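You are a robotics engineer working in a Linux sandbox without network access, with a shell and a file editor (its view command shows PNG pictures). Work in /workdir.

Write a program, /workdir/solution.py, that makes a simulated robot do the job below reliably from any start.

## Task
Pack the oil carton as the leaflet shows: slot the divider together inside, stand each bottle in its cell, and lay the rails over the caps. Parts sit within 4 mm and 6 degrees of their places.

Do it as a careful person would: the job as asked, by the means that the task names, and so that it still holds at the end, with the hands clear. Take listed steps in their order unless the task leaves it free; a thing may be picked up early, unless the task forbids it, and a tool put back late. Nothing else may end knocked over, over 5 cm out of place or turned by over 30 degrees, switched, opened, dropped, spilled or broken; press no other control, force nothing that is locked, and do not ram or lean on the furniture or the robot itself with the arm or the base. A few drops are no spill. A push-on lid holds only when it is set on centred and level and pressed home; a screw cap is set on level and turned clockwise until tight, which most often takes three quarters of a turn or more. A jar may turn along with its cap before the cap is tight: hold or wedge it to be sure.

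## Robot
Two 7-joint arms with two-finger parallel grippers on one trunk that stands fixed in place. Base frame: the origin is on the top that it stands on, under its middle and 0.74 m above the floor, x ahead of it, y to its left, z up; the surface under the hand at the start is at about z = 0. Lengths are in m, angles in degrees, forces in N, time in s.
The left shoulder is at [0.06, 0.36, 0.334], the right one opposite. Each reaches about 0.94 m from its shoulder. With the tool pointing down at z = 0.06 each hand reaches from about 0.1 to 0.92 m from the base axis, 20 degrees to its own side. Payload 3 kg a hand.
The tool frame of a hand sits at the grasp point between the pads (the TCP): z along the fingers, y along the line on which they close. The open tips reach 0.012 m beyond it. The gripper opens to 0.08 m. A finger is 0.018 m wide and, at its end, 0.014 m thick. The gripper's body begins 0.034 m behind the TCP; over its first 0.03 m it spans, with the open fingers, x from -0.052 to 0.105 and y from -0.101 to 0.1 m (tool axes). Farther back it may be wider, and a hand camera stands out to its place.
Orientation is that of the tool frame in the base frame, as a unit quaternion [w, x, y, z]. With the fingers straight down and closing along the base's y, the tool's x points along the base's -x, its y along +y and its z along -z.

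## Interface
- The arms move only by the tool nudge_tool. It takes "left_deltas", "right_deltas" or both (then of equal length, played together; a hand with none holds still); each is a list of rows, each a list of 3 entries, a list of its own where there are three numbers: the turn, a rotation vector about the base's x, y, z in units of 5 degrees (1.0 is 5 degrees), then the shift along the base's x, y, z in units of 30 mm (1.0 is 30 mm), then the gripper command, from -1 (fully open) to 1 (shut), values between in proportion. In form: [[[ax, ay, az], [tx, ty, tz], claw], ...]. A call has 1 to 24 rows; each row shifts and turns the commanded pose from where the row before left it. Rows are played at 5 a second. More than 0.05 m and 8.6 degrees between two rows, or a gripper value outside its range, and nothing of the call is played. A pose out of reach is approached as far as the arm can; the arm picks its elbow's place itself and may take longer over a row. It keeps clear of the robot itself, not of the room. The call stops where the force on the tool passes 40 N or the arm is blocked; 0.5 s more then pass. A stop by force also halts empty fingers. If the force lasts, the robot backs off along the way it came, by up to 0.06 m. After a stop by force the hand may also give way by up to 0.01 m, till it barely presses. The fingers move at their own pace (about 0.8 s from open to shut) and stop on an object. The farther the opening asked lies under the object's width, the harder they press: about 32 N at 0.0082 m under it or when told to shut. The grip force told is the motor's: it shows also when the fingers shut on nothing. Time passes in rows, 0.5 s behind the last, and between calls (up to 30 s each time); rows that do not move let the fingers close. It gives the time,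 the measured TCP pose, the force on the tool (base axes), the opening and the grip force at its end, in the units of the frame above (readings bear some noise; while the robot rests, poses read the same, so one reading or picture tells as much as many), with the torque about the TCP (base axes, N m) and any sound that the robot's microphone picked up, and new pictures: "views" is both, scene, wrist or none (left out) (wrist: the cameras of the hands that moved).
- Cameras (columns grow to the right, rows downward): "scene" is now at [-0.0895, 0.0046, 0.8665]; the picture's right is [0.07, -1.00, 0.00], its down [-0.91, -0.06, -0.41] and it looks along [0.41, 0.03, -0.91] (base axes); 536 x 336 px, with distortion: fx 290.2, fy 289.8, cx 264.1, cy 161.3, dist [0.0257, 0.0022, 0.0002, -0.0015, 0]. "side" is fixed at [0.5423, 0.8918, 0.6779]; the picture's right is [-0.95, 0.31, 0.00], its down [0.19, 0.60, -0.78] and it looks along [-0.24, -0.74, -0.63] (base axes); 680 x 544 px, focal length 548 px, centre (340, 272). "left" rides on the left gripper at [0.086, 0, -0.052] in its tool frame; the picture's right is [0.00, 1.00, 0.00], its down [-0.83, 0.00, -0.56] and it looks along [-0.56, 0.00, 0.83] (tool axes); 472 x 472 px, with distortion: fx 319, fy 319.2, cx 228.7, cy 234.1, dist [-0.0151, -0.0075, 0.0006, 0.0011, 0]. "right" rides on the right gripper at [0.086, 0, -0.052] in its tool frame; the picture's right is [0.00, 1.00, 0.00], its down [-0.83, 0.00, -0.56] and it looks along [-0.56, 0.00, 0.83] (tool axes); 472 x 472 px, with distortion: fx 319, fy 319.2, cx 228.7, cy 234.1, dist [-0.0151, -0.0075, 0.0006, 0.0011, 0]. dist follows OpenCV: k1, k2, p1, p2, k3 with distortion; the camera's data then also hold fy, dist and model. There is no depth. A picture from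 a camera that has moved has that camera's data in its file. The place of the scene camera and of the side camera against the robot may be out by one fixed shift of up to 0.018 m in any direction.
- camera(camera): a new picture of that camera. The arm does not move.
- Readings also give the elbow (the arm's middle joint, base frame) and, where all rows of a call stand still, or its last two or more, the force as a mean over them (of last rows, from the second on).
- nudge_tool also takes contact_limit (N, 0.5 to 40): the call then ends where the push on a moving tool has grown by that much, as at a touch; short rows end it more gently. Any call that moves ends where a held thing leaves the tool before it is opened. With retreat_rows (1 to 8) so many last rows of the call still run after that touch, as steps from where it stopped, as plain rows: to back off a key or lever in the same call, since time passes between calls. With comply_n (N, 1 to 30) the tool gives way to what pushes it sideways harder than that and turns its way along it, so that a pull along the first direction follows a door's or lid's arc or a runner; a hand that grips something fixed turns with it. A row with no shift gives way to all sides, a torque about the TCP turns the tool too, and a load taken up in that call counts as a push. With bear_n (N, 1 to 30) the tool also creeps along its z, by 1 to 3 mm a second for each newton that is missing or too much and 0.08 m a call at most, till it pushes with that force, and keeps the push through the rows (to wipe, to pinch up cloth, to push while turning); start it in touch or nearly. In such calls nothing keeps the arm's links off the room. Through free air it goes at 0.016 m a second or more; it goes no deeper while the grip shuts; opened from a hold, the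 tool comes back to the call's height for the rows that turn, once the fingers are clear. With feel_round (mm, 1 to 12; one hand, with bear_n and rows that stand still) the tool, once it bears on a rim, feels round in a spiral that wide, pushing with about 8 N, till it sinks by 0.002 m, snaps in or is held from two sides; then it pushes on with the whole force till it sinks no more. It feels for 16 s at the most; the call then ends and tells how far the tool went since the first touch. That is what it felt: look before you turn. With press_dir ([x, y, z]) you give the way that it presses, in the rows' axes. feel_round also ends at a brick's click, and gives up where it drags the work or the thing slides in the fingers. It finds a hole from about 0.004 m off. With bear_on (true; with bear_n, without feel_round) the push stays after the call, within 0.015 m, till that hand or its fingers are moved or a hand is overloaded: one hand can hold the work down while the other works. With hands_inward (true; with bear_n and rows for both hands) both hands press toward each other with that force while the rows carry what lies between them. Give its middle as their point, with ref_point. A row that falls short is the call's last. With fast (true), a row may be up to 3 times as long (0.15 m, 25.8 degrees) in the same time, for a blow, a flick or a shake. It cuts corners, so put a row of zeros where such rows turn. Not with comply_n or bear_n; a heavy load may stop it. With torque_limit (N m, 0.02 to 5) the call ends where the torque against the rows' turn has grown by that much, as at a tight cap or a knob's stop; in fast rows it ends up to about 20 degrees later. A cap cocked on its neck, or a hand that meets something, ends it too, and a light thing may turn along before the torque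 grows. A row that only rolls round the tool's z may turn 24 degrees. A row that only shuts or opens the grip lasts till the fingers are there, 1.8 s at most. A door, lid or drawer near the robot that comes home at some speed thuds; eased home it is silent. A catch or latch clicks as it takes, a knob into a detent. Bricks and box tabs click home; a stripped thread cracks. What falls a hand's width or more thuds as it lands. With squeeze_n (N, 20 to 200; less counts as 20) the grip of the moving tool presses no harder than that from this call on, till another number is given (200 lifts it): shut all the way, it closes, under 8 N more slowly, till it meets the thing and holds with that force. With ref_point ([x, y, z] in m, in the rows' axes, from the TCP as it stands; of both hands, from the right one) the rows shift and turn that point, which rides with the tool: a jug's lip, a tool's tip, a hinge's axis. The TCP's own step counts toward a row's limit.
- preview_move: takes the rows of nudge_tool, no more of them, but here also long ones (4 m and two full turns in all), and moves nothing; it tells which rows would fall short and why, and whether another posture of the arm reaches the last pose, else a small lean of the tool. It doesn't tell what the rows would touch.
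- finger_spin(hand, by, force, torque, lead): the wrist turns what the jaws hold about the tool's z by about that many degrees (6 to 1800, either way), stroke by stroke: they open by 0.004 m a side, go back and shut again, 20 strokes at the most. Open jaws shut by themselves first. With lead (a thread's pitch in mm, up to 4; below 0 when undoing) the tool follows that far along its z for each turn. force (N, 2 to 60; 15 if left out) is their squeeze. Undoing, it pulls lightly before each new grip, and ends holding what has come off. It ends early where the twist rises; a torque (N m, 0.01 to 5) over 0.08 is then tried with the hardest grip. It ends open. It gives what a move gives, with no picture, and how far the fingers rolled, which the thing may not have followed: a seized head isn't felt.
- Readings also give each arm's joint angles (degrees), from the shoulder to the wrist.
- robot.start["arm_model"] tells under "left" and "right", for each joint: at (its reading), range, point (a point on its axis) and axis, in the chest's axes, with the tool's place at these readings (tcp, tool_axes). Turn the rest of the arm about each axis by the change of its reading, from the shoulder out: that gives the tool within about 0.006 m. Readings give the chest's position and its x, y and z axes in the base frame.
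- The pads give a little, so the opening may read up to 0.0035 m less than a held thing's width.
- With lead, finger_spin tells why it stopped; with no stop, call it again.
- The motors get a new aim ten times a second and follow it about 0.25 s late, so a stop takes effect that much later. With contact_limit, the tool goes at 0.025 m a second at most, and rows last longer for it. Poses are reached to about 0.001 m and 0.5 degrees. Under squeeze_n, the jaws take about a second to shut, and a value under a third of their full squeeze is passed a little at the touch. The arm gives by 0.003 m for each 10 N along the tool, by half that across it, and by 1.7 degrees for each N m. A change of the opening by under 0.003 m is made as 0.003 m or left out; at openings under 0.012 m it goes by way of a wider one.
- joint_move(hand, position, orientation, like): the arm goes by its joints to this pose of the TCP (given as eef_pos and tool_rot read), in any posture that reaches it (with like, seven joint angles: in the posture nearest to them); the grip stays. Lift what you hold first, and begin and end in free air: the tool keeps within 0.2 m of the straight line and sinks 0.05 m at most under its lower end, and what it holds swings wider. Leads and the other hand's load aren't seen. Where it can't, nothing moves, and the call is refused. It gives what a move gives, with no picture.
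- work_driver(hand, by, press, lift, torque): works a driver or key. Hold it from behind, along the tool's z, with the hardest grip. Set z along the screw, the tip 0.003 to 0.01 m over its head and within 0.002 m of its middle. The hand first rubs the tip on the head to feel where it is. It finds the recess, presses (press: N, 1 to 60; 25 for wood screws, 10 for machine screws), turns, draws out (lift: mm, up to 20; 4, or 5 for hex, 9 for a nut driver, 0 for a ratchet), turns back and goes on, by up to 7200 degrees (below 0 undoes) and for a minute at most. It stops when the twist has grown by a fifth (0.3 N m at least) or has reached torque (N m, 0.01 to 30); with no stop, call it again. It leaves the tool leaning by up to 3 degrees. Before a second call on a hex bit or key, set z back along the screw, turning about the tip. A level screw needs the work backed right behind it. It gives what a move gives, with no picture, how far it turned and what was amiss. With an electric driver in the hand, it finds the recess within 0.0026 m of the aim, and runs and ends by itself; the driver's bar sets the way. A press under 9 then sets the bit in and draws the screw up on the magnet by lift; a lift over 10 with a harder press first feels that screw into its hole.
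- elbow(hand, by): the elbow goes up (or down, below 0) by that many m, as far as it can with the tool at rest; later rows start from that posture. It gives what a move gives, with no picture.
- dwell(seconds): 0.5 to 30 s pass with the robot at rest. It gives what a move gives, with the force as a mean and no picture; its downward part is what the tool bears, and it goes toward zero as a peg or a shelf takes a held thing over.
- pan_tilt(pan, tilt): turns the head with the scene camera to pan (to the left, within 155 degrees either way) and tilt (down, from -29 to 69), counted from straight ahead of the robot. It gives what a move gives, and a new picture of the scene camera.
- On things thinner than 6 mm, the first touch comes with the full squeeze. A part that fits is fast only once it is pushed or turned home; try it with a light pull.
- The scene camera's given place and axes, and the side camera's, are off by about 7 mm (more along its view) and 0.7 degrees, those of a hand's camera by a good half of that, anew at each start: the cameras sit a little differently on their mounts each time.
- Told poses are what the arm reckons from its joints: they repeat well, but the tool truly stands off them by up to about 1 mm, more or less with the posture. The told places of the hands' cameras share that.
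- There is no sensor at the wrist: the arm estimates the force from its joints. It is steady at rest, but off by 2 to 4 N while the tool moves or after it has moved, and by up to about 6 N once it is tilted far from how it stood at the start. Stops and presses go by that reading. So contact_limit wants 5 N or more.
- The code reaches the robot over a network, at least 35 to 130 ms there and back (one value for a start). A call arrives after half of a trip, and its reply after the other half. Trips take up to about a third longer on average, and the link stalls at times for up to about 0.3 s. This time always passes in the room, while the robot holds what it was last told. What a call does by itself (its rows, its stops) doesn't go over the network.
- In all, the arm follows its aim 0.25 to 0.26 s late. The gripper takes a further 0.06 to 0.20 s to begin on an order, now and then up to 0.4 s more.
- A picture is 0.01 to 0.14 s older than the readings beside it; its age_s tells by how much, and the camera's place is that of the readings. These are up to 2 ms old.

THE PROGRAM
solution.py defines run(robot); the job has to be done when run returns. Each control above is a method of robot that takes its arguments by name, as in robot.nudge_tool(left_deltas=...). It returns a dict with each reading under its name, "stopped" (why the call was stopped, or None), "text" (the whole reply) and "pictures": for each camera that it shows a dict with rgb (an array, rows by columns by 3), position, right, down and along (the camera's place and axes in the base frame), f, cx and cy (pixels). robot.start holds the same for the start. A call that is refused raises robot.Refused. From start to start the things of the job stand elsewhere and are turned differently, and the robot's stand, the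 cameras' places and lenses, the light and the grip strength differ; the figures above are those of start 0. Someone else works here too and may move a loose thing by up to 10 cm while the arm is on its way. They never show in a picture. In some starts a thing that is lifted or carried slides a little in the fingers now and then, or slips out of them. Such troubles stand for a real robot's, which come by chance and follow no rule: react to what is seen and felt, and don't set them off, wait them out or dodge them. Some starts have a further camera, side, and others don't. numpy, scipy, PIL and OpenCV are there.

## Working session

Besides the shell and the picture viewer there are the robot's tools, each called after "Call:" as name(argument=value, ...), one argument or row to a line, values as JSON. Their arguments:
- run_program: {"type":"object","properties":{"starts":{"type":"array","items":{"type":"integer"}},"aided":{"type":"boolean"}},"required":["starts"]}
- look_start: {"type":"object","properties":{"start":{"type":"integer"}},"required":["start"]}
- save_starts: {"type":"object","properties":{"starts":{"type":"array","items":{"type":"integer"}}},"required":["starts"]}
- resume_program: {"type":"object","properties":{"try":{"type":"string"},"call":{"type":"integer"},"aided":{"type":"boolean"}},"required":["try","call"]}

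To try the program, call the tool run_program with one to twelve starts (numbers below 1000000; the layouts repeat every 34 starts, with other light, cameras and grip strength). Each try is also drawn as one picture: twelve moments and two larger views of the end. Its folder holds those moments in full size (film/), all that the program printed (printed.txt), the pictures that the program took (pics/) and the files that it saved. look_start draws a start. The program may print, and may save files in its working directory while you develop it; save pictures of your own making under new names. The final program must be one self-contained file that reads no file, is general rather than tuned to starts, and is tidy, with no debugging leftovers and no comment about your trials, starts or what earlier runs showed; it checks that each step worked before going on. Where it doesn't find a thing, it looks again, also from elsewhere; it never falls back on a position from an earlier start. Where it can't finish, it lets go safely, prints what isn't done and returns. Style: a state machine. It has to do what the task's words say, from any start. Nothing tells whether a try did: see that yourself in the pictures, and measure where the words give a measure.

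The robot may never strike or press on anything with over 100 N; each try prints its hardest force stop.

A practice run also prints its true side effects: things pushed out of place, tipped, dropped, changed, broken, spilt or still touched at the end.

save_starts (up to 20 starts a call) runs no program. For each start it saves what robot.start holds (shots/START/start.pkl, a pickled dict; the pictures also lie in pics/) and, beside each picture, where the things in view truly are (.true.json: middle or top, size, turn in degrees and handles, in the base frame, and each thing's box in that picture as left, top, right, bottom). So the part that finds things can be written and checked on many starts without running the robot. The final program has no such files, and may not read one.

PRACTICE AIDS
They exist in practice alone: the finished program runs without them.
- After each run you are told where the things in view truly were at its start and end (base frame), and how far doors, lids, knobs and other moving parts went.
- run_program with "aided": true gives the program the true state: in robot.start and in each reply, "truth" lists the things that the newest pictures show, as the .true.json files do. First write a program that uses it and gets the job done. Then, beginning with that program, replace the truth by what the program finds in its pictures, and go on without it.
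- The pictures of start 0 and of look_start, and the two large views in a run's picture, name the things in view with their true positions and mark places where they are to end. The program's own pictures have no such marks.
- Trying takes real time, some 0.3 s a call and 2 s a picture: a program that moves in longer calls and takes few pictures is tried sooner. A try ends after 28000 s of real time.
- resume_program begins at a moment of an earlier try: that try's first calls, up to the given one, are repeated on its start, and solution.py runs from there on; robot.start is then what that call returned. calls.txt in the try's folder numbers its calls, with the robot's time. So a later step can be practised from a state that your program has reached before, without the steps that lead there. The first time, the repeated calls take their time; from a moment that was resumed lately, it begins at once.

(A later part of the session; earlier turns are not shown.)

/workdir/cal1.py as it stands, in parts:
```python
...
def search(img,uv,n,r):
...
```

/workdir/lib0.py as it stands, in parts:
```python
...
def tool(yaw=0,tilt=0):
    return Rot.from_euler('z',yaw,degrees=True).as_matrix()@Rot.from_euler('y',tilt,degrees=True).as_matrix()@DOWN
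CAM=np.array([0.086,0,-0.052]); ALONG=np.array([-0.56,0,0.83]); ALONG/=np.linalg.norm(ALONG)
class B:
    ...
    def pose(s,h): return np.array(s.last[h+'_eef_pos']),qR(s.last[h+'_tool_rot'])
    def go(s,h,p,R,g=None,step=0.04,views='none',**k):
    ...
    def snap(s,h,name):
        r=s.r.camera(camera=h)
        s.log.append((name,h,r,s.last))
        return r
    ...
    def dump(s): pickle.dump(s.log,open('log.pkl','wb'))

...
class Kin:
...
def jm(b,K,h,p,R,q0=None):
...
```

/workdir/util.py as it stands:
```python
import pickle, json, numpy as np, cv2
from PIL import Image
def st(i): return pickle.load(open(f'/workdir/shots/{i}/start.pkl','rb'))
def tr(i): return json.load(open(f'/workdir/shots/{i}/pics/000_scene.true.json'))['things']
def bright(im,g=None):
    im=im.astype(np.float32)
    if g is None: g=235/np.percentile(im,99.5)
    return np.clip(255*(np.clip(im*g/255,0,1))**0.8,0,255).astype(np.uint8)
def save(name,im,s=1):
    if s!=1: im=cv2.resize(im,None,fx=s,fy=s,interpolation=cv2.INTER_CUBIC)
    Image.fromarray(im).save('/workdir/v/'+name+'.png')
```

```bash
cd /workdir; grep -h -A0 REFUSED runs/005_*/out.txt | cut -c1-230 | sort | uniq -c | head -12; tail -16 runs/005_start40/out.txt | cut -c1-170; python3 -c "
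from util import *
L=pickle.load(open('runs/005_start40/log.pkl','rb'))
D={h[0]+n:r['pictures'][h]['rgb'] for n,h,r,l in L}
save('a',np.vstack([np.hstack([bright(D[k]) for k in ks]) for ks in (('rs0','rs1','rs2','rc0'),('ls2','ls1','ls0','lrack'),('lpre4','lnear4','lgrip4','lup4'),('lpre0','lnear0','lgrip0','lup0'))]),1)
"
```

```text
      6 --
      1 REFUSED it found no way there; nothing moved [ -1. -89. -51. 186. -51.  86.  19.] 0.0013767336313811264
      1 REFUSED it found no way there; nothing moved [ -3. -89.  56. 183.  56.  87.  21.] 0.0011187256034463564
      1 REFUSED it found no way there; nothing moved [ 29. -83. -65. 174. -64.  86.  32.] 0.0005329357425002775
      1 REFUSED it found no way there; nothing moved [ 47. -82. -65. 174. -64.  85.  44.] 0.0005431549522456077
      1 REFUSED it found no way there; nothing moved [ 66.   9.  17. 122. -22.  63. -44.] 1.1002718114865101e-05
      1 REFUSED it found no way there; nothing moved [-36. -87.  65. 176.  64.  89. -25.] 0.0006528848024652769
      1 REFUSED it found no way there; nothing moved [-38. -87.  63. 178.  63.  89. -20.] 0.0007488470911345986
      1 REFUSED it found no way there; nothing moved [-44. -77.  63. 173.  62.  80. -38.] 0.0005038406180615193
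left jm dt 2.1 None err [-0.1  0.  -0.2] [-0.12 -0.23  0.17] q [  6. -28.   3. 167.   2.  40.   5.] 0.0002 [6.3, -27.7, 3.0, 167.4, 2.3, 40.2, 5.4] F [2.4, -0.2, 0.8]
left t 37.2 err [-0.2 -0.5  0.3] [-0.22  0.46 -0.41] F [0.6, -2.0, 2.5] op 0.0255 0.1 q [6.0, -6.1, 3.3, 169.1, 2.0, 17.3, 5.0]
left t 38.5 err [ 0.8  0.6 -0.4] [ 0.46 -0.12  0.05] F [1.7, -1.9, 2.7] op 0.0255 0.1 q [4.8, 4.5, 2.9, 168.0, -4.9, 7.5, 10.7]
left t 39.9 err [-0.6  0.1  0.4] [-0.12 -0.23  0.05] F [1.8, -2.2, 2.3] op 0.0023 30.9 q [3.8, 4.2, 4.3, 168.4, -2.1, 7.2, 8.4]
left t 41.6 err [-0.9  0.4  0. ] [-0.23  0.12  0.05] F [2.2, -4.1, -0.1] op 0.0023 30.9 q [4.7, -20.2, 4.9, 169.0, 3.7, 31.3, 4.2]
left t 43.6 err [ 1.7 -0.9  2.5] [ 0.33 -0.58  0.17] F [-0.3, -3.6, 10.7] op 0.0023 30.8 q [4.9, 3.9, 3.0, 168.2, -4.9, 7.3, 10.9]
left t 44.6 err [-1.   0.8 -3.3] [-0.1   0.69  0.17] F [2.4, -2.4, 0.5] op 0.0265 0.1 q [3.4, 5.1, 4.7, 167.8, -1.7, 7.8, 7.9]
left t 46.0 err [-0.  -0.4 -0.2] [-0.23 -0.23 -0.29] F [0.9, -1.6, -0.7] op 0.0265 0.0 q [2.7, -27.8, 7.2, 167.3, 5.4, 40.1, 2.7]
left jm dt 1.4 None err [ 0.2 -0.3  0.1] [-0.   -0.11 -0.18] q [ 23. -15.   6. 156.   3.  39.  25.] 0.0 [23.3, -14.9, 6.2, 156.0, 2.5, 38.7, 25.2] F [2.4, -2.9, 1.0]
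left t 48.8 err [-0.1  0.1  0.4] [-0.11  0.23  0.05] F [-0.4, -2.4, 3.4] op 0.0265 0.1 q [22.2, 2.4, 6.8, 157.7, -0.4, 20.1, 27.5]
left t 50.1 err [-0.3  0.5 -0.9] [ 0.11 -0.23  0.05] F [1.8, -2.3, 0.2] op 0.0265 0.0 q [23.2, 10.8, 4.9, 156.8, -5.1, 12.4, 31.1]
left t 51.5 err [-0.1  0.4  0.4] [0.   0.23 0.05] F [1.6, -2.4, 1.0] op 0.0023 31.3 q [22.5, 10.6, 5.6, 156.6, -3.9, 13.1, 30.0]
left t 53.2 err [-0.4 -0.5 -0.1] [-0.11  0.12  0.05] F [1.0, -1.3, 0.5] op 0.0023 30.8 q [22.0, -8.6, 7.7, 157.4, 2.4, 31.2, 25.6]
left t 55.0 err [ 0.7  0.  -0.5] [ 0.11 -0.23  0.05] F [-0.3, -2.4, 2.3] op 0.0023 31.5 q [21.7, 10.8, 6.1, 156.7, -6.0, 12.5, 31.7]
left t 56.5 err [-0.4  0.1  0.2] [ 0.11 -0.23  0.05] F [-0.7, -2.7, 1.0] op 0.0262 0.0 q [21.7, 10.5, 6.2, 156.9, -6.0, 12.5, 31.8]
left t 57.9 err [-0.7  0.4  0.8] [-0.11  0.    0.17] F [0.0, -1.9, 2.9] op 0.0262 0.0 q [20.8, -15.3, 8.8, 156.1, 3.8, 39.0, 24.4]
```

View /workdir/v/a.png

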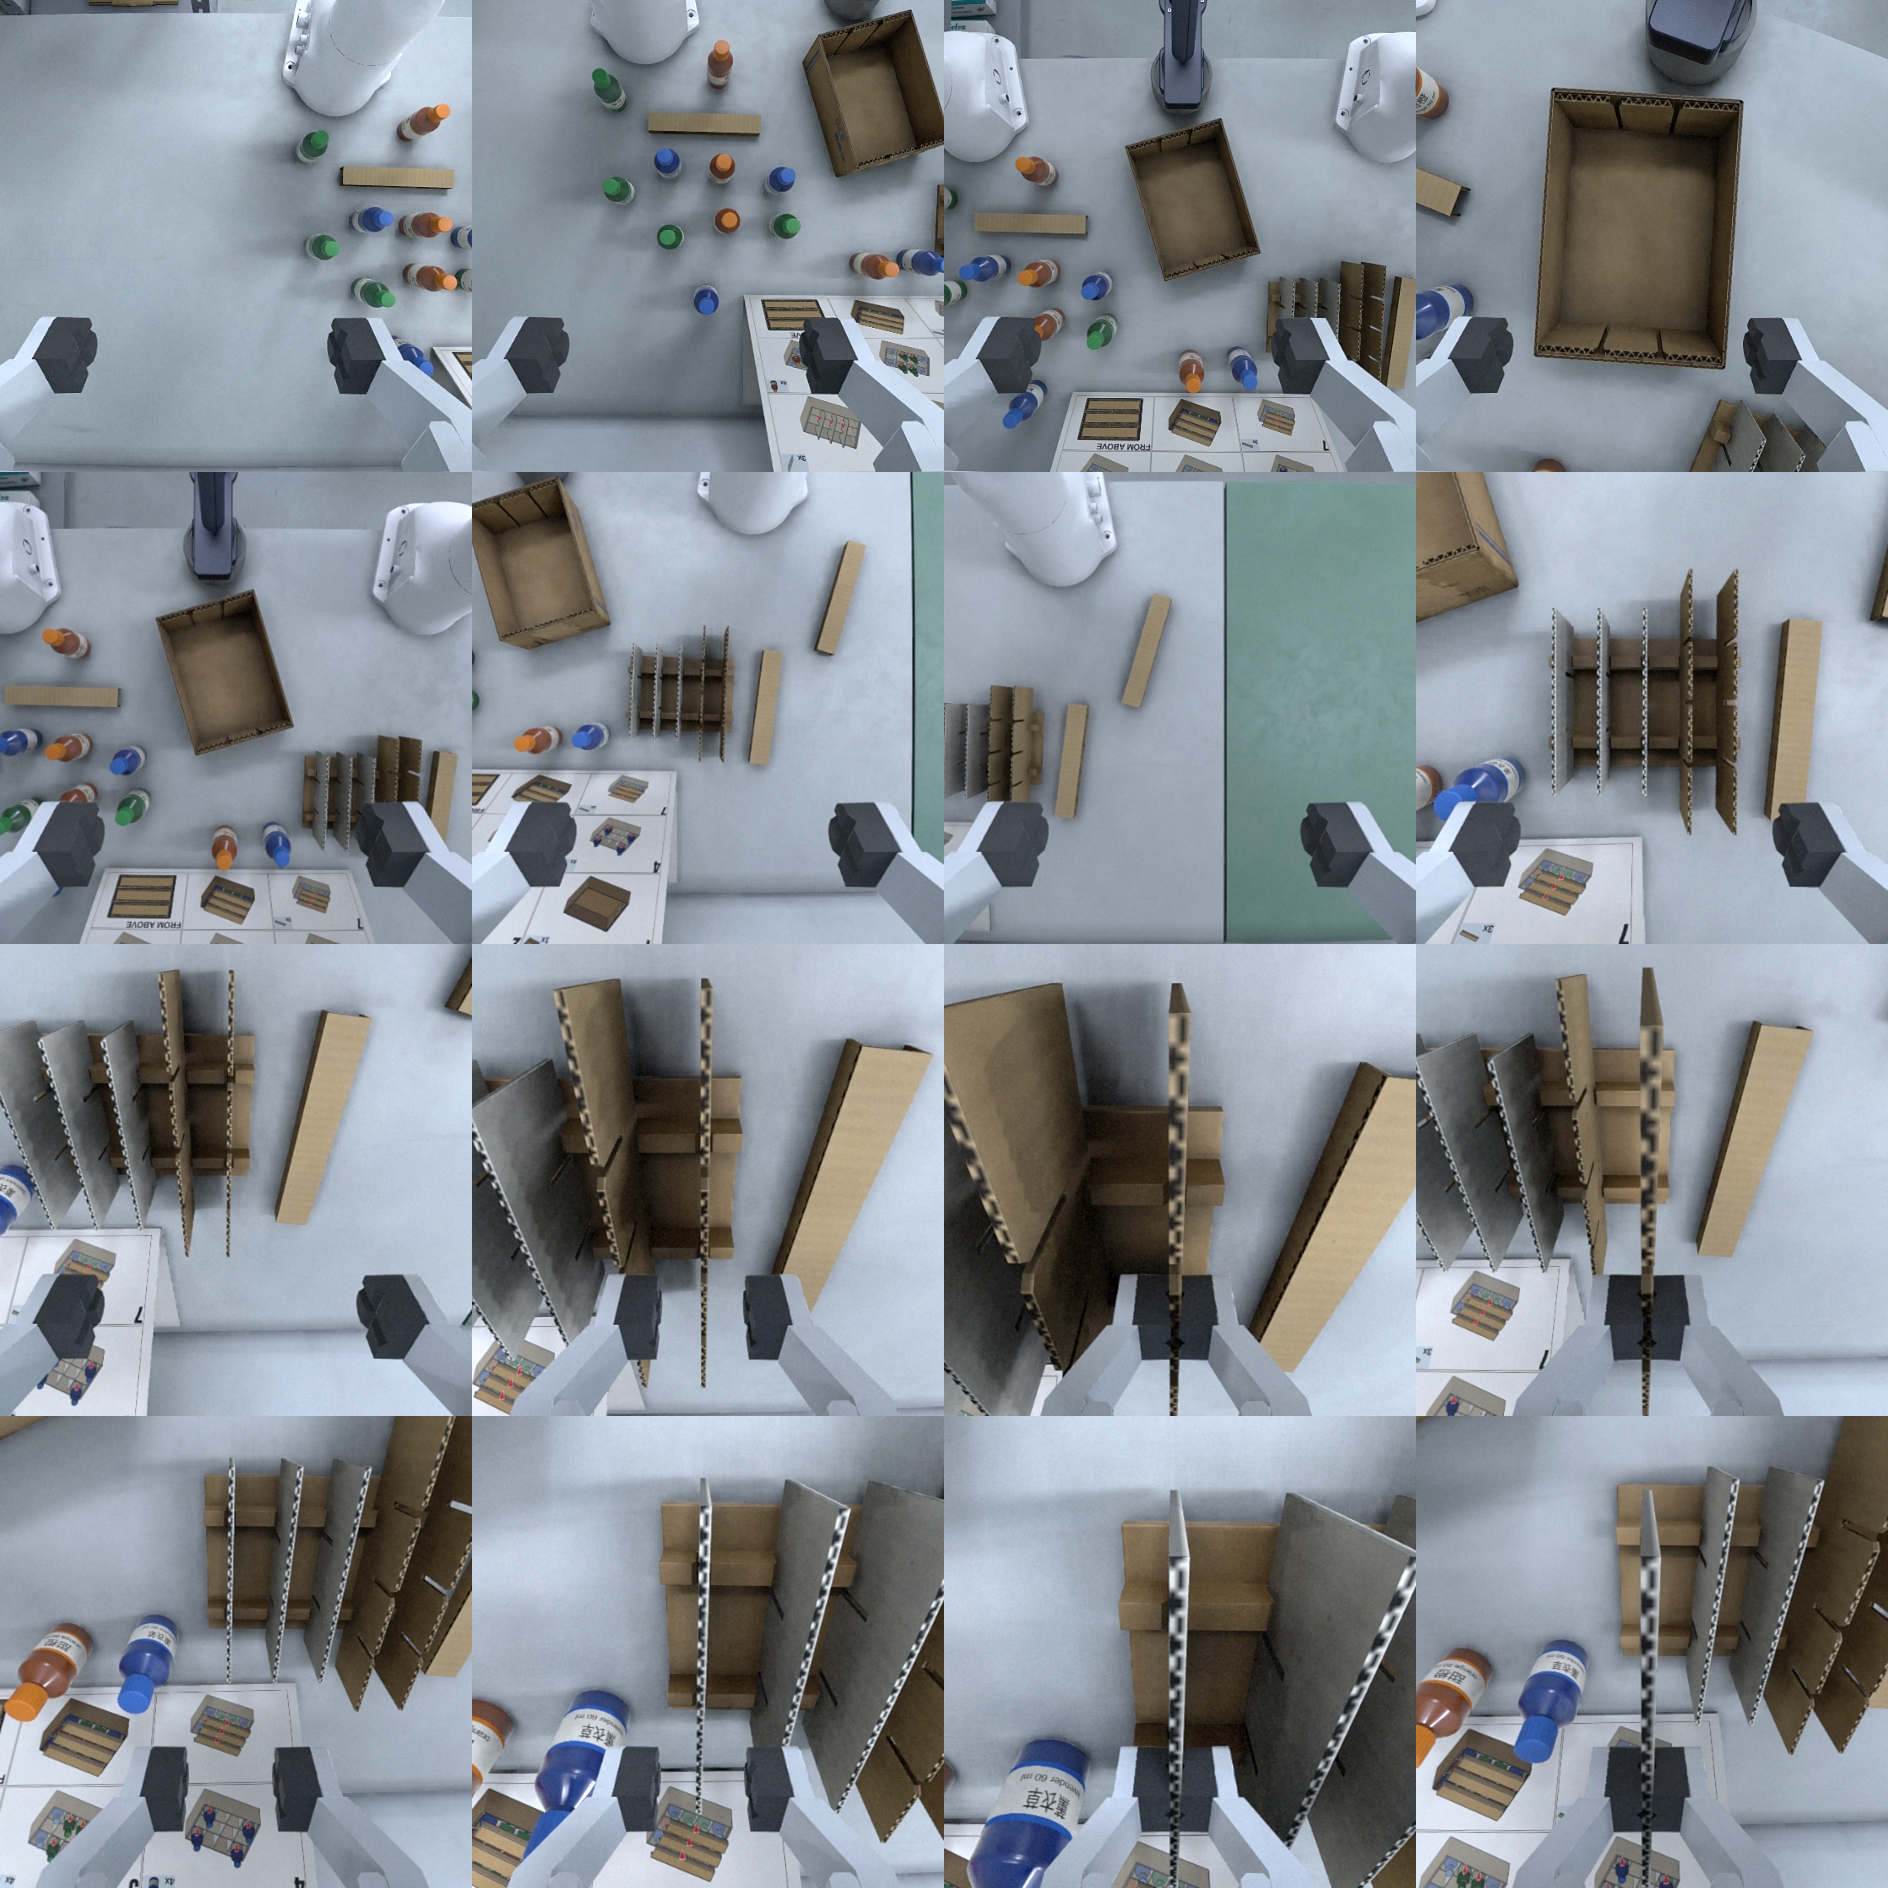

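```bash
cd /workdir
cat lib0.py > solution.py; cat >> solution.py <<'E'
def run(robot):
    sys.stdout=open('out.txt','w')
    b=B(robot); K={h:Kin(robot.start,h) for h in ('left','right')}
    for h in K:
        p,R=b.pose(h); b.go(h,np.r_[p[:2]-[.05,0],0.42],R)
    park={'left':[0.3,0.62,0.45],'right':[0.3,-0.62,0.45]}
    jm(b,K['right'],'right',park['right'],tool(0))
    out=[]
    def probe(h,p,yaw,tilt):
        p0,R0=b.pose(h); R=tool(yaw,tilt)
        r=robot.preview_move(**{h+'_deltas':[[list(Rot.from_matrix(R@R0.T).as_rotvec(degrees=True)/5),list((np.array(p)-p0)/.03),-1]]})
        out.append((h,p,yaw,tilt,r['text']))
    jm(b,K['left'],'left',[0.5,0.36,0.25],tool(0))
    for z in (0.066,0.2):
        for r in (0.17,0.19,0.21,0.24,0.27):
            for yaw,tilt in ((0,0),(45,0),(90,0),(179,0),(0,15),(0,30),(179,-10)):
                probe('left',[0.06+r,0.36,z],yaw,tilt)
    jm(b,K['left'],'left',[0.25,0.05,0.3],tool(-90))
    for z in (0.085,0.22):
        for xy in ((0.012,0.103),(0.028,0.092),(0.083,0.012),(0.057,0.084),(0.081,0.061),(0.1,0.04)):
            for yaw in (0,-45,-90,-135,-179):
                probe('left',[*xy,z],yaw,0)
    for tg,yaw,tilt,d in (([0,0,0.1],-170,0,0.4),([0,0,0.25],-130,-30,0.35),([0,0,0.1],-100,-10,0.35)):
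        R=tool(yaw,tilt); cam=np.array(tg)-d*R@ALONG
        if jm(b,K['left'],'left',cam-R@CAM,R): b.snap('left','mast')
    pickle.dump(out,open('probe.pkl','wb'))
    b.dump(); sys.stdout.close()
    sys.stdout=sys.__stdout__
E
```

```text
(no output)
```

Call:
run_program(
  starts=[2],
)

```text
start 2: the program ran to its end; ended at 22 s after 141 calls; force stops 0; side effects: none; picture: runs/006_start2/film.png
truly, at the start (base frame, m): oil carton middle [0.314, 0.02, 0.038], turned -90.0 degrees; short strip middle [0.417, 0.164, 0.039], turned 179.0 degrees; short strip middle [0.418, 0.199, 0.039], turned 179.0 degrees; short strip middle [0.418, 0.234, 0.039], turned 179.0 degrees; long strip middle [0.419, 0.269, 0.039], turned 179.0 degrees; long strip middle [0.42, 0.304, 0.039], turned 179.0 degrees; blue oil bottle middle [0.128, -0.022, 0.048], turned 34.0 degrees; green oil bottle middle [0.065, -0.226, 0.048], turned -88.0 degrees; green oil bottle middle [0.299, -0.153, 0.048], turned -53.0 degrees; blue oil bottle middle [0.293, -0.275, 0.048], turned -153.0 degrees; orange oil bottle middle [0.399, -0.262, 0.048], turned -2.0 degrees; orange oil bottle middle [0.517, -0.246, 0.048], turned 170.0 degrees; orange oil bottle middle [0.19, -0.128, 0.048], turned -124.0 degrees; orange oil bottle middle [0.41, -0.186, 0.048], turned 135.0 degrees; blue oil bottle middle [0.434, -0.073, 0.048], turned -37.0 degrees; green oil bottle middle [0.344, -0.369, 0.048], turned 15.0 degrees
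truly, at the end (base frame, m): oil carton middle [0.314, 0.02, 0.038], turned -90.0 degrees; short strip middle [0.417, 0.164, 0.039], turned 179.0 degrees; short strip middle [0.418, 0.199, 0.039], turned 179.0 degrees; short strip middle [0.418, 0.234, 0.039], turned 179.0 degrees; long strip middle [0.419, 0.269, 0.039], turned 179.0 degrees; long strip middle [0.42, 0.304, 0.039], turned 179.0 degrees; blue oil bottle middle [0.128, -0.022, 0.048], turned 34.0 degrees; green oil bottle middle [0.065, -0.226, 0.048], turned -88.0 degrees; green oil bottle middle [0.299, -0.153, 0.048], turned -53.0 degrees; blue oil bottle middle [0.293, -0.275, 0.048], turned -153.0 degrees; orange oil bottle middle [0.399, -0.262, 0.048], turned -2.0 degrees; orange oil bottle middle [0.517, -0.246, 0.048], turned 170.0 degrees; orange oil bottle middle [0.19, -0.128, 0.048], turned -124.0 degrees; orange oil bottle middle [0.41, -0.186, 0.048], turned 135.0 degrees; blue oil bottle middle [0.434, -0.073, 0.048], turned -37.0 degrees; green oil bottle middle [0.344, -0.369, 0.048], turned 15.0 degrees
```

```bash
cd /workdir; python3 -c "
import pickle,glob,re
o=pickle.load(open(glob.glob('runs/006_*')[0]+'/probe.pkl','rb'))
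seen={}
last=None
for h,p,y,t,s in o:
    k=re.sub(r'[-\d.]+','#',s)
    if k not in seen: seen[k]=(chr(65+len(seen)),s)
    m=re.search(r'short by ([\d.]+) m and ([\d.]+)',s)
    if p!=last: print(); print([round(x,3) for x in p],end=' ')
    last=p
    print('%d/%d:%s%s'%(y,t,seen[k][0],('%.0f'%(1000*float(m[1])) if m else '')),end=' ')
print()
for k,v in seen.items(): print(v)
"; tail -4 runs/006*/out.txt | cut -c1-200
```

```text
[0.23, 0.36, 0.066] 0/0:A114 45/0:B114 90/0:C114 179/0:D114 0/15:A58 0/30:E 179/-10:D78 
[0.25, 0.36, 0.066] 0/0:A89 45/0:B89 90/0:C89 179/0:D90 0/15:D21 0/30:E 179/-10:D47 
[0.27, 0.36, 0.066] 0/0:C63 45/0:D63 90/0:B63 179/0:D63 0/15:E 0/30:E 179/-10:D21 
[0.3, 0.36, 0.066] 0/0:E 45/0:E 90/0:E 179/0:F10 0/15:E 0/30:E 179/-10:B16 
[0.33, 0.36, 0.066] 0/0:E 45/0:E 90/0:E 179/0:B5 0/15:E 0/30:E 179/-10:B13 
[0.23, 0.36, 0.2] 0/0:C79 45/0:C86 90/0:C85 179/0:C85 0/15:C37 0/30:E 179/-10:C52 
[0.25, 0.36, 0.2] 0/0:C60 45/0:C66 90/0:C67 179/0:C67 0/15:C15 0/30:E 179/-10:C33 
[0.27, 0.36, 0.2] 0/0:C47 45/0:C48 90/0:C47 179/0:C48 0/15:E 0/30:E 179/-10:D30 
[0.3, 0.36, 0.2] 0/0:C19 45/0:C19 90/0:C19 179/0:C23 0/15:E 0/30:E 179/-10:D24 
[0.33, 0.36, 0.2] 0/0:E 45/0:E 90/0:E 179/0:D18 0/15:E 0/30:E 179/-10:F4 
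[0.012, 0.103, 0.085] 0/0:C39 -45/0:E -90/0:E -135/0:E -179/0:C12 
[0.028, 0.092, 0.085] 0/0:C6 -45/0:C58 -90/0:E -135/0:E -179/0:E 
[0.083, 0.012, 0.085] 0/0:C25 -45/0:E -90/0:C39 -135/0:E -179/0:E 
[0.057, 0.084, 0.085] 0/0:E -45/0:C30 -90/0:E -135/0:E -179/0:E 
[0.081, 0.061, 0.085] 0/0:E -45/0:C18 -90/0:E -135/0:E -179/0:E 
[0.1, 0.04, 0.085] 0/0:E -45/0:E -90/0:E -135/0:E -179/0:E 
[0.012, 0.103, 0.22] 0/0:E -45/0:E -90/0:E -135/0:E -179/0:E 
[0.028, 0.092, 0.22] 0/0:E -45/0:C16 -90/0:E -135/0:E -179/0:E 
[0.083, 0.012, 0.22] 0/0:C4 -45/0:E -90/0:E -135/0:E -179/0:E 
[0.057, 0.084, 0.22] 0/0:E -45/0:E -90/0:E -135/0:E -179/0:E 
[0.081, 0.061, 0.22] 0/0:E -45/0:E -90/0:E -135/0:E -179/0:E 
[0.1, 0.04, 0.22] 0/0:E -45/0:E -90/0:E -135/0:E -179/0:E 
('A', 'left hand would fall short: row 1 (row 1: joint 4 at its end (1 is at the shoulder); short by 0.114 m and 0.0 degrees; no clear posture reaches the last pose from here; it does with the tool turned by [0.0, 30.0, 0.0] degrees about the base axes)')
('B', 'left hand would fall short: row 1 (row 1: joint 4 at its end (1 is at the shoulder); short by 0.114 m and 16.0 degrees; another posture of the arm reaches the last pose)')
('C', "left hand would fall short: row 1 (row 1: the arm would meet the robot's body; short by 0.114 m and 32.0 degrees; no clear posture reaches the last pose from here; it does with the tool turned by [0.0, 30.0, 0.0] degrees about the base axes)")
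('D', "left hand would fall short: row 1 (row 1: the arm would meet the robot's body; short by 0.114 m and 63.0 degrees; another posture of the arm reaches the last pose)")
('E', 'every row is in reach')
('F', 'left hand would fall short: row 1 (row 1: joint 4, 7 at its end (1 is at the shoulder); short by 0.01 m and 6.0 degrees; another posture of the arm reaches the last pose)')
left jm dt 6.2 None err [-0.3 -0.3 -0.3] [ 0.16 -0.16  0.08] q [ 47. -31.  11. 154.   7.  57. -37.] 0.0 [45.6, -31.5, 12.8, 153.8, 7.6, 57.3, -37.5] F [0.8, 1.0, 1.9]
left jm dt 5.7 None err [0.1 0.1 0. ] [ 0.01 -0.11 -0.24] q [  60.  -40.   15.  147.   10.   72. -102.] 0.0 [60.2, -40.2, 14.4, 147.4, 9.6, 72.1, -101.8] F [0.1, -2.4, 2.5]
left jm dt 1.8 None err [-0.2 -0.3 -0.4] [ 0.11 -0.01  0.2 ] q [  26.  -76.    7.  163.   36.   98. -100.] 0.0001 [25.7, -76.0, 7.2, 163.5, 36.5, 98.0, -99.3] F [0.8, 0.0, 2.0]
left jm dt 2.3 None err [0.2 0.3 0.2] [0.15 0.01 0.06] q [ 64. -89.  30. 175.  35.  85. -33.] 0.0007 [55.4, -94.4, 34.7, 173.7, 41.6, 92.0, -40.2] F [0.3, 0.1, 0.8]
```

```bash
cd /workdir; cat lib0.py > solution.py; cat >> solution.py <<'E'
def run(robot):
    sys.stdout=open('out.txt','w')
    b=B(robot); K={h:Kin(robot.start,h) for h in ('left','right')}
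    T=robot.start['truth']; S=[t for t in T if 'strip' in t['name']]
    for h in K:
        p,R=b.pose(h); b.go(h,np.r_[p[:2]-[.05,0],0.42],R)
    park={'left':[0.3,0.62,0.45],'right':[0.3,-0.62,0.45]}
    def look(h,tg,dist,yaw,tilt,name):
        R=tool(yaw,tilt); cam=np.array(tg)-dist*R@ALONG
        if jm(b,K[h],h,cam-R@CAM,R): b.snap(h,name)
    jm(b,K['left'],'left',[0.42,0.22,0.3],tool(0))
    look('right',[0.42,0.22,0.37],0.45,90,-56,'hand_y')
    jm(b,K['left'],'left',[0.42,0.22,0.3],tool(-90))
    b.snap('right','hand_x')
    jm(b,K['left'],'left',[0.42,0.22,0.3],tool(90))
    b.snap('right','hand_x2')
    jm(b,K['left'],'left',park['left'],tool(0))
    look('right',[0.0,0.0,0.25],0.5,110,-50,'mast_y')
    look('right',[0.3,-0.02,0.04],0.25,0,20,'c0')
    look('right',[0.372,-0.464,0.05],0.2,-60,-30,'bottle')
    look('right',[0.4,-0.36,0.0],0.3,0,34,'rail_r')
    jm(b,K['right'],'right',park['right'],tool(0))
    look('left',[0.3,0.02,0.04],0.25,0,20,'c0')
    look('left',[0.36,0.39,0.0],0.25,0,34,'rail_top')
    look('left',[0.3,0.55,0.0],0.25,20,34,'rail_top2')
    look('left',[0.42,0.4,0.01],0.2,-172,-10,'rail_end')
    h='left'
    for k,off,tilt in ((3,0,15),):
        yaw=(S[k]['yaw']+90)%180-90; R=tool(yaw,tilt); g=np.array(S[k]['centre']); g[2]=0.065
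        if not jm(b,K[h],h,g+[0,0,.14],R): continue
        b.snap(h,'pre%d'%k)
        b.go(h,g+[0,0,.04],R,g=0.5); b.snap(h,'near%d'%k)
        b.go(h,g,R,step=.02); b.go(h,g,R,g=1); b.snap(h,'grip%d'%k)
        b.go(h,g+[0,0,.14],R,step=.02); b.snap(h,'up%d'%k)
        jm(b,K[h],h,[0.316,0,0.22],tool(-84,tilt)); b.snap(h,'over')
        jm(b,K[h],h,g+[0,0,.14],R); b.snap(h,'back')
    b.dump(); sys.stdout.close()
    sys.stdout=sys.__stdout__
E
```

```text
(no output)
```

Call:
run_program(
  starts=[0],
  aided=true,
)

```text
start 0: the program ran to its end; ended at 60 s after 39 calls; force stops 0; side effects: long strip is still touched; picture: runs/007_start0/film.png
truly, at the start (base frame, m): oil carton middle [0.316, 0.0, 0.038], turned -84.0 degrees; short strip middle [0.37, 0.179, 0.039], turned -168.0 degrees; short strip middle [0.363, 0.213, 0.039], turned -168.0 degrees; short strip middle [0.356, 0.247, 0.039], turned -168.0 degrees; long strip middle [0.348, 0.282, 0.039], turned -168.0 degrees; long strip middle [0.341, 0.316, 0.039], turned -168.0 degrees; blue oil bottle middle [0.157, 0.08, 0.048], turned 99.0 degrees; green oil bottle middle [0.348, -0.199, 0.048], turned -86.0 degrees; green oil bottle middle [0.448, -0.122, 0.048], turned -63.0 degrees; blue oil bottle middle [0.471, -0.4, 0.048], turned -91.0 degrees; orange oil bottle middle [0.083, -0.012, 0.048], turned 93.0 degrees; orange oil bottle middle [0.372, -0.464, 0.048], turned 173.0 degrees; orange oil bottle middle [0.334, -0.271, 0.048], turned -41.0 degrees; orange oil bottle middle [0.522, -0.202, 0.048], turned -155.0 degrees; blue oil bottle middle [0.466, -0.02, 0.048], turned 20.0 degrees; green oil bottle middle [0.168, -0.215, 0.048], turned 112.0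 degrees
truly, at the end (base frame, m): oil carton middle [0.316, 0.0, 0.038], turned -84.0 degrees; short strip middle [0.37, 0.179, 0.039], turned -168.0 degrees; short strip middle [0.363, 0.213, 0.039], turned -168.0 degrees; short strip middle [0.356, 0.247, 0.039], turned -168.0 degrees; long strip middle [0.348, 0.282, 0.179], turned -168.0 degrees; long strip middle [0.341, 0.316, 0.039], turned -168.0 degrees; blue oil bottle middle [0.157, 0.08, 0.048], turned 99.0 degrees; green oil bottle middle [0.348, -0.199, 0.048], turned -86.0 degrees; green oil bottle middle [0.448, -0.122, 0.048], turned -63.0 degrees; blue oil bottle middle [0.471, -0.4, 0.048], turned -91.0 degrees; orange oil bottle middle [0.083, -0.012, 0.048], turned 93.0 degrees; orange oil bottle middle [0.372, -0.464, 0.048], turned 173.0 degrees; orange oil bottle middle [0.334, -0.271, 0.048], turned -41.0 degrees; orange oil bottle middle [0.522, -0.202, 0.048], turned -155.0 degrees; blue oil bottle middle [0.466, -0.02, 0.048], turned 20.0 degrees; green oil bottle middle [0.168, -0.215, 0.048], turned 112.0 degrees
```

```bash
cd /workdir; grep REF runs/007*/out.txt; python3 -c "
from util import *
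L=pickle.load(open('runs/007_start0/log.pkl','rb'))
ims=[]
for n,h,r,l in L:
    im=bright(r['pictures'][h]['rgb']).copy(); cv2.putText(im,n,(5,20),0,.7,(255,0,0),2)
    if n not in('c0','pre3','near3','back'): ims.append(im)
ims+=[ims[0]*0]*(-len(ims)%4)
save('a',np.vstack([np.hstack(ims[i:i+4]) for i in range(0,len(ims),4)]),1)
"
```

```text
REFUSED it found no way there; nothing moved [ -53.  -62.   -1.  167.   14.  122. -161.] 0.00020417781521728725
```

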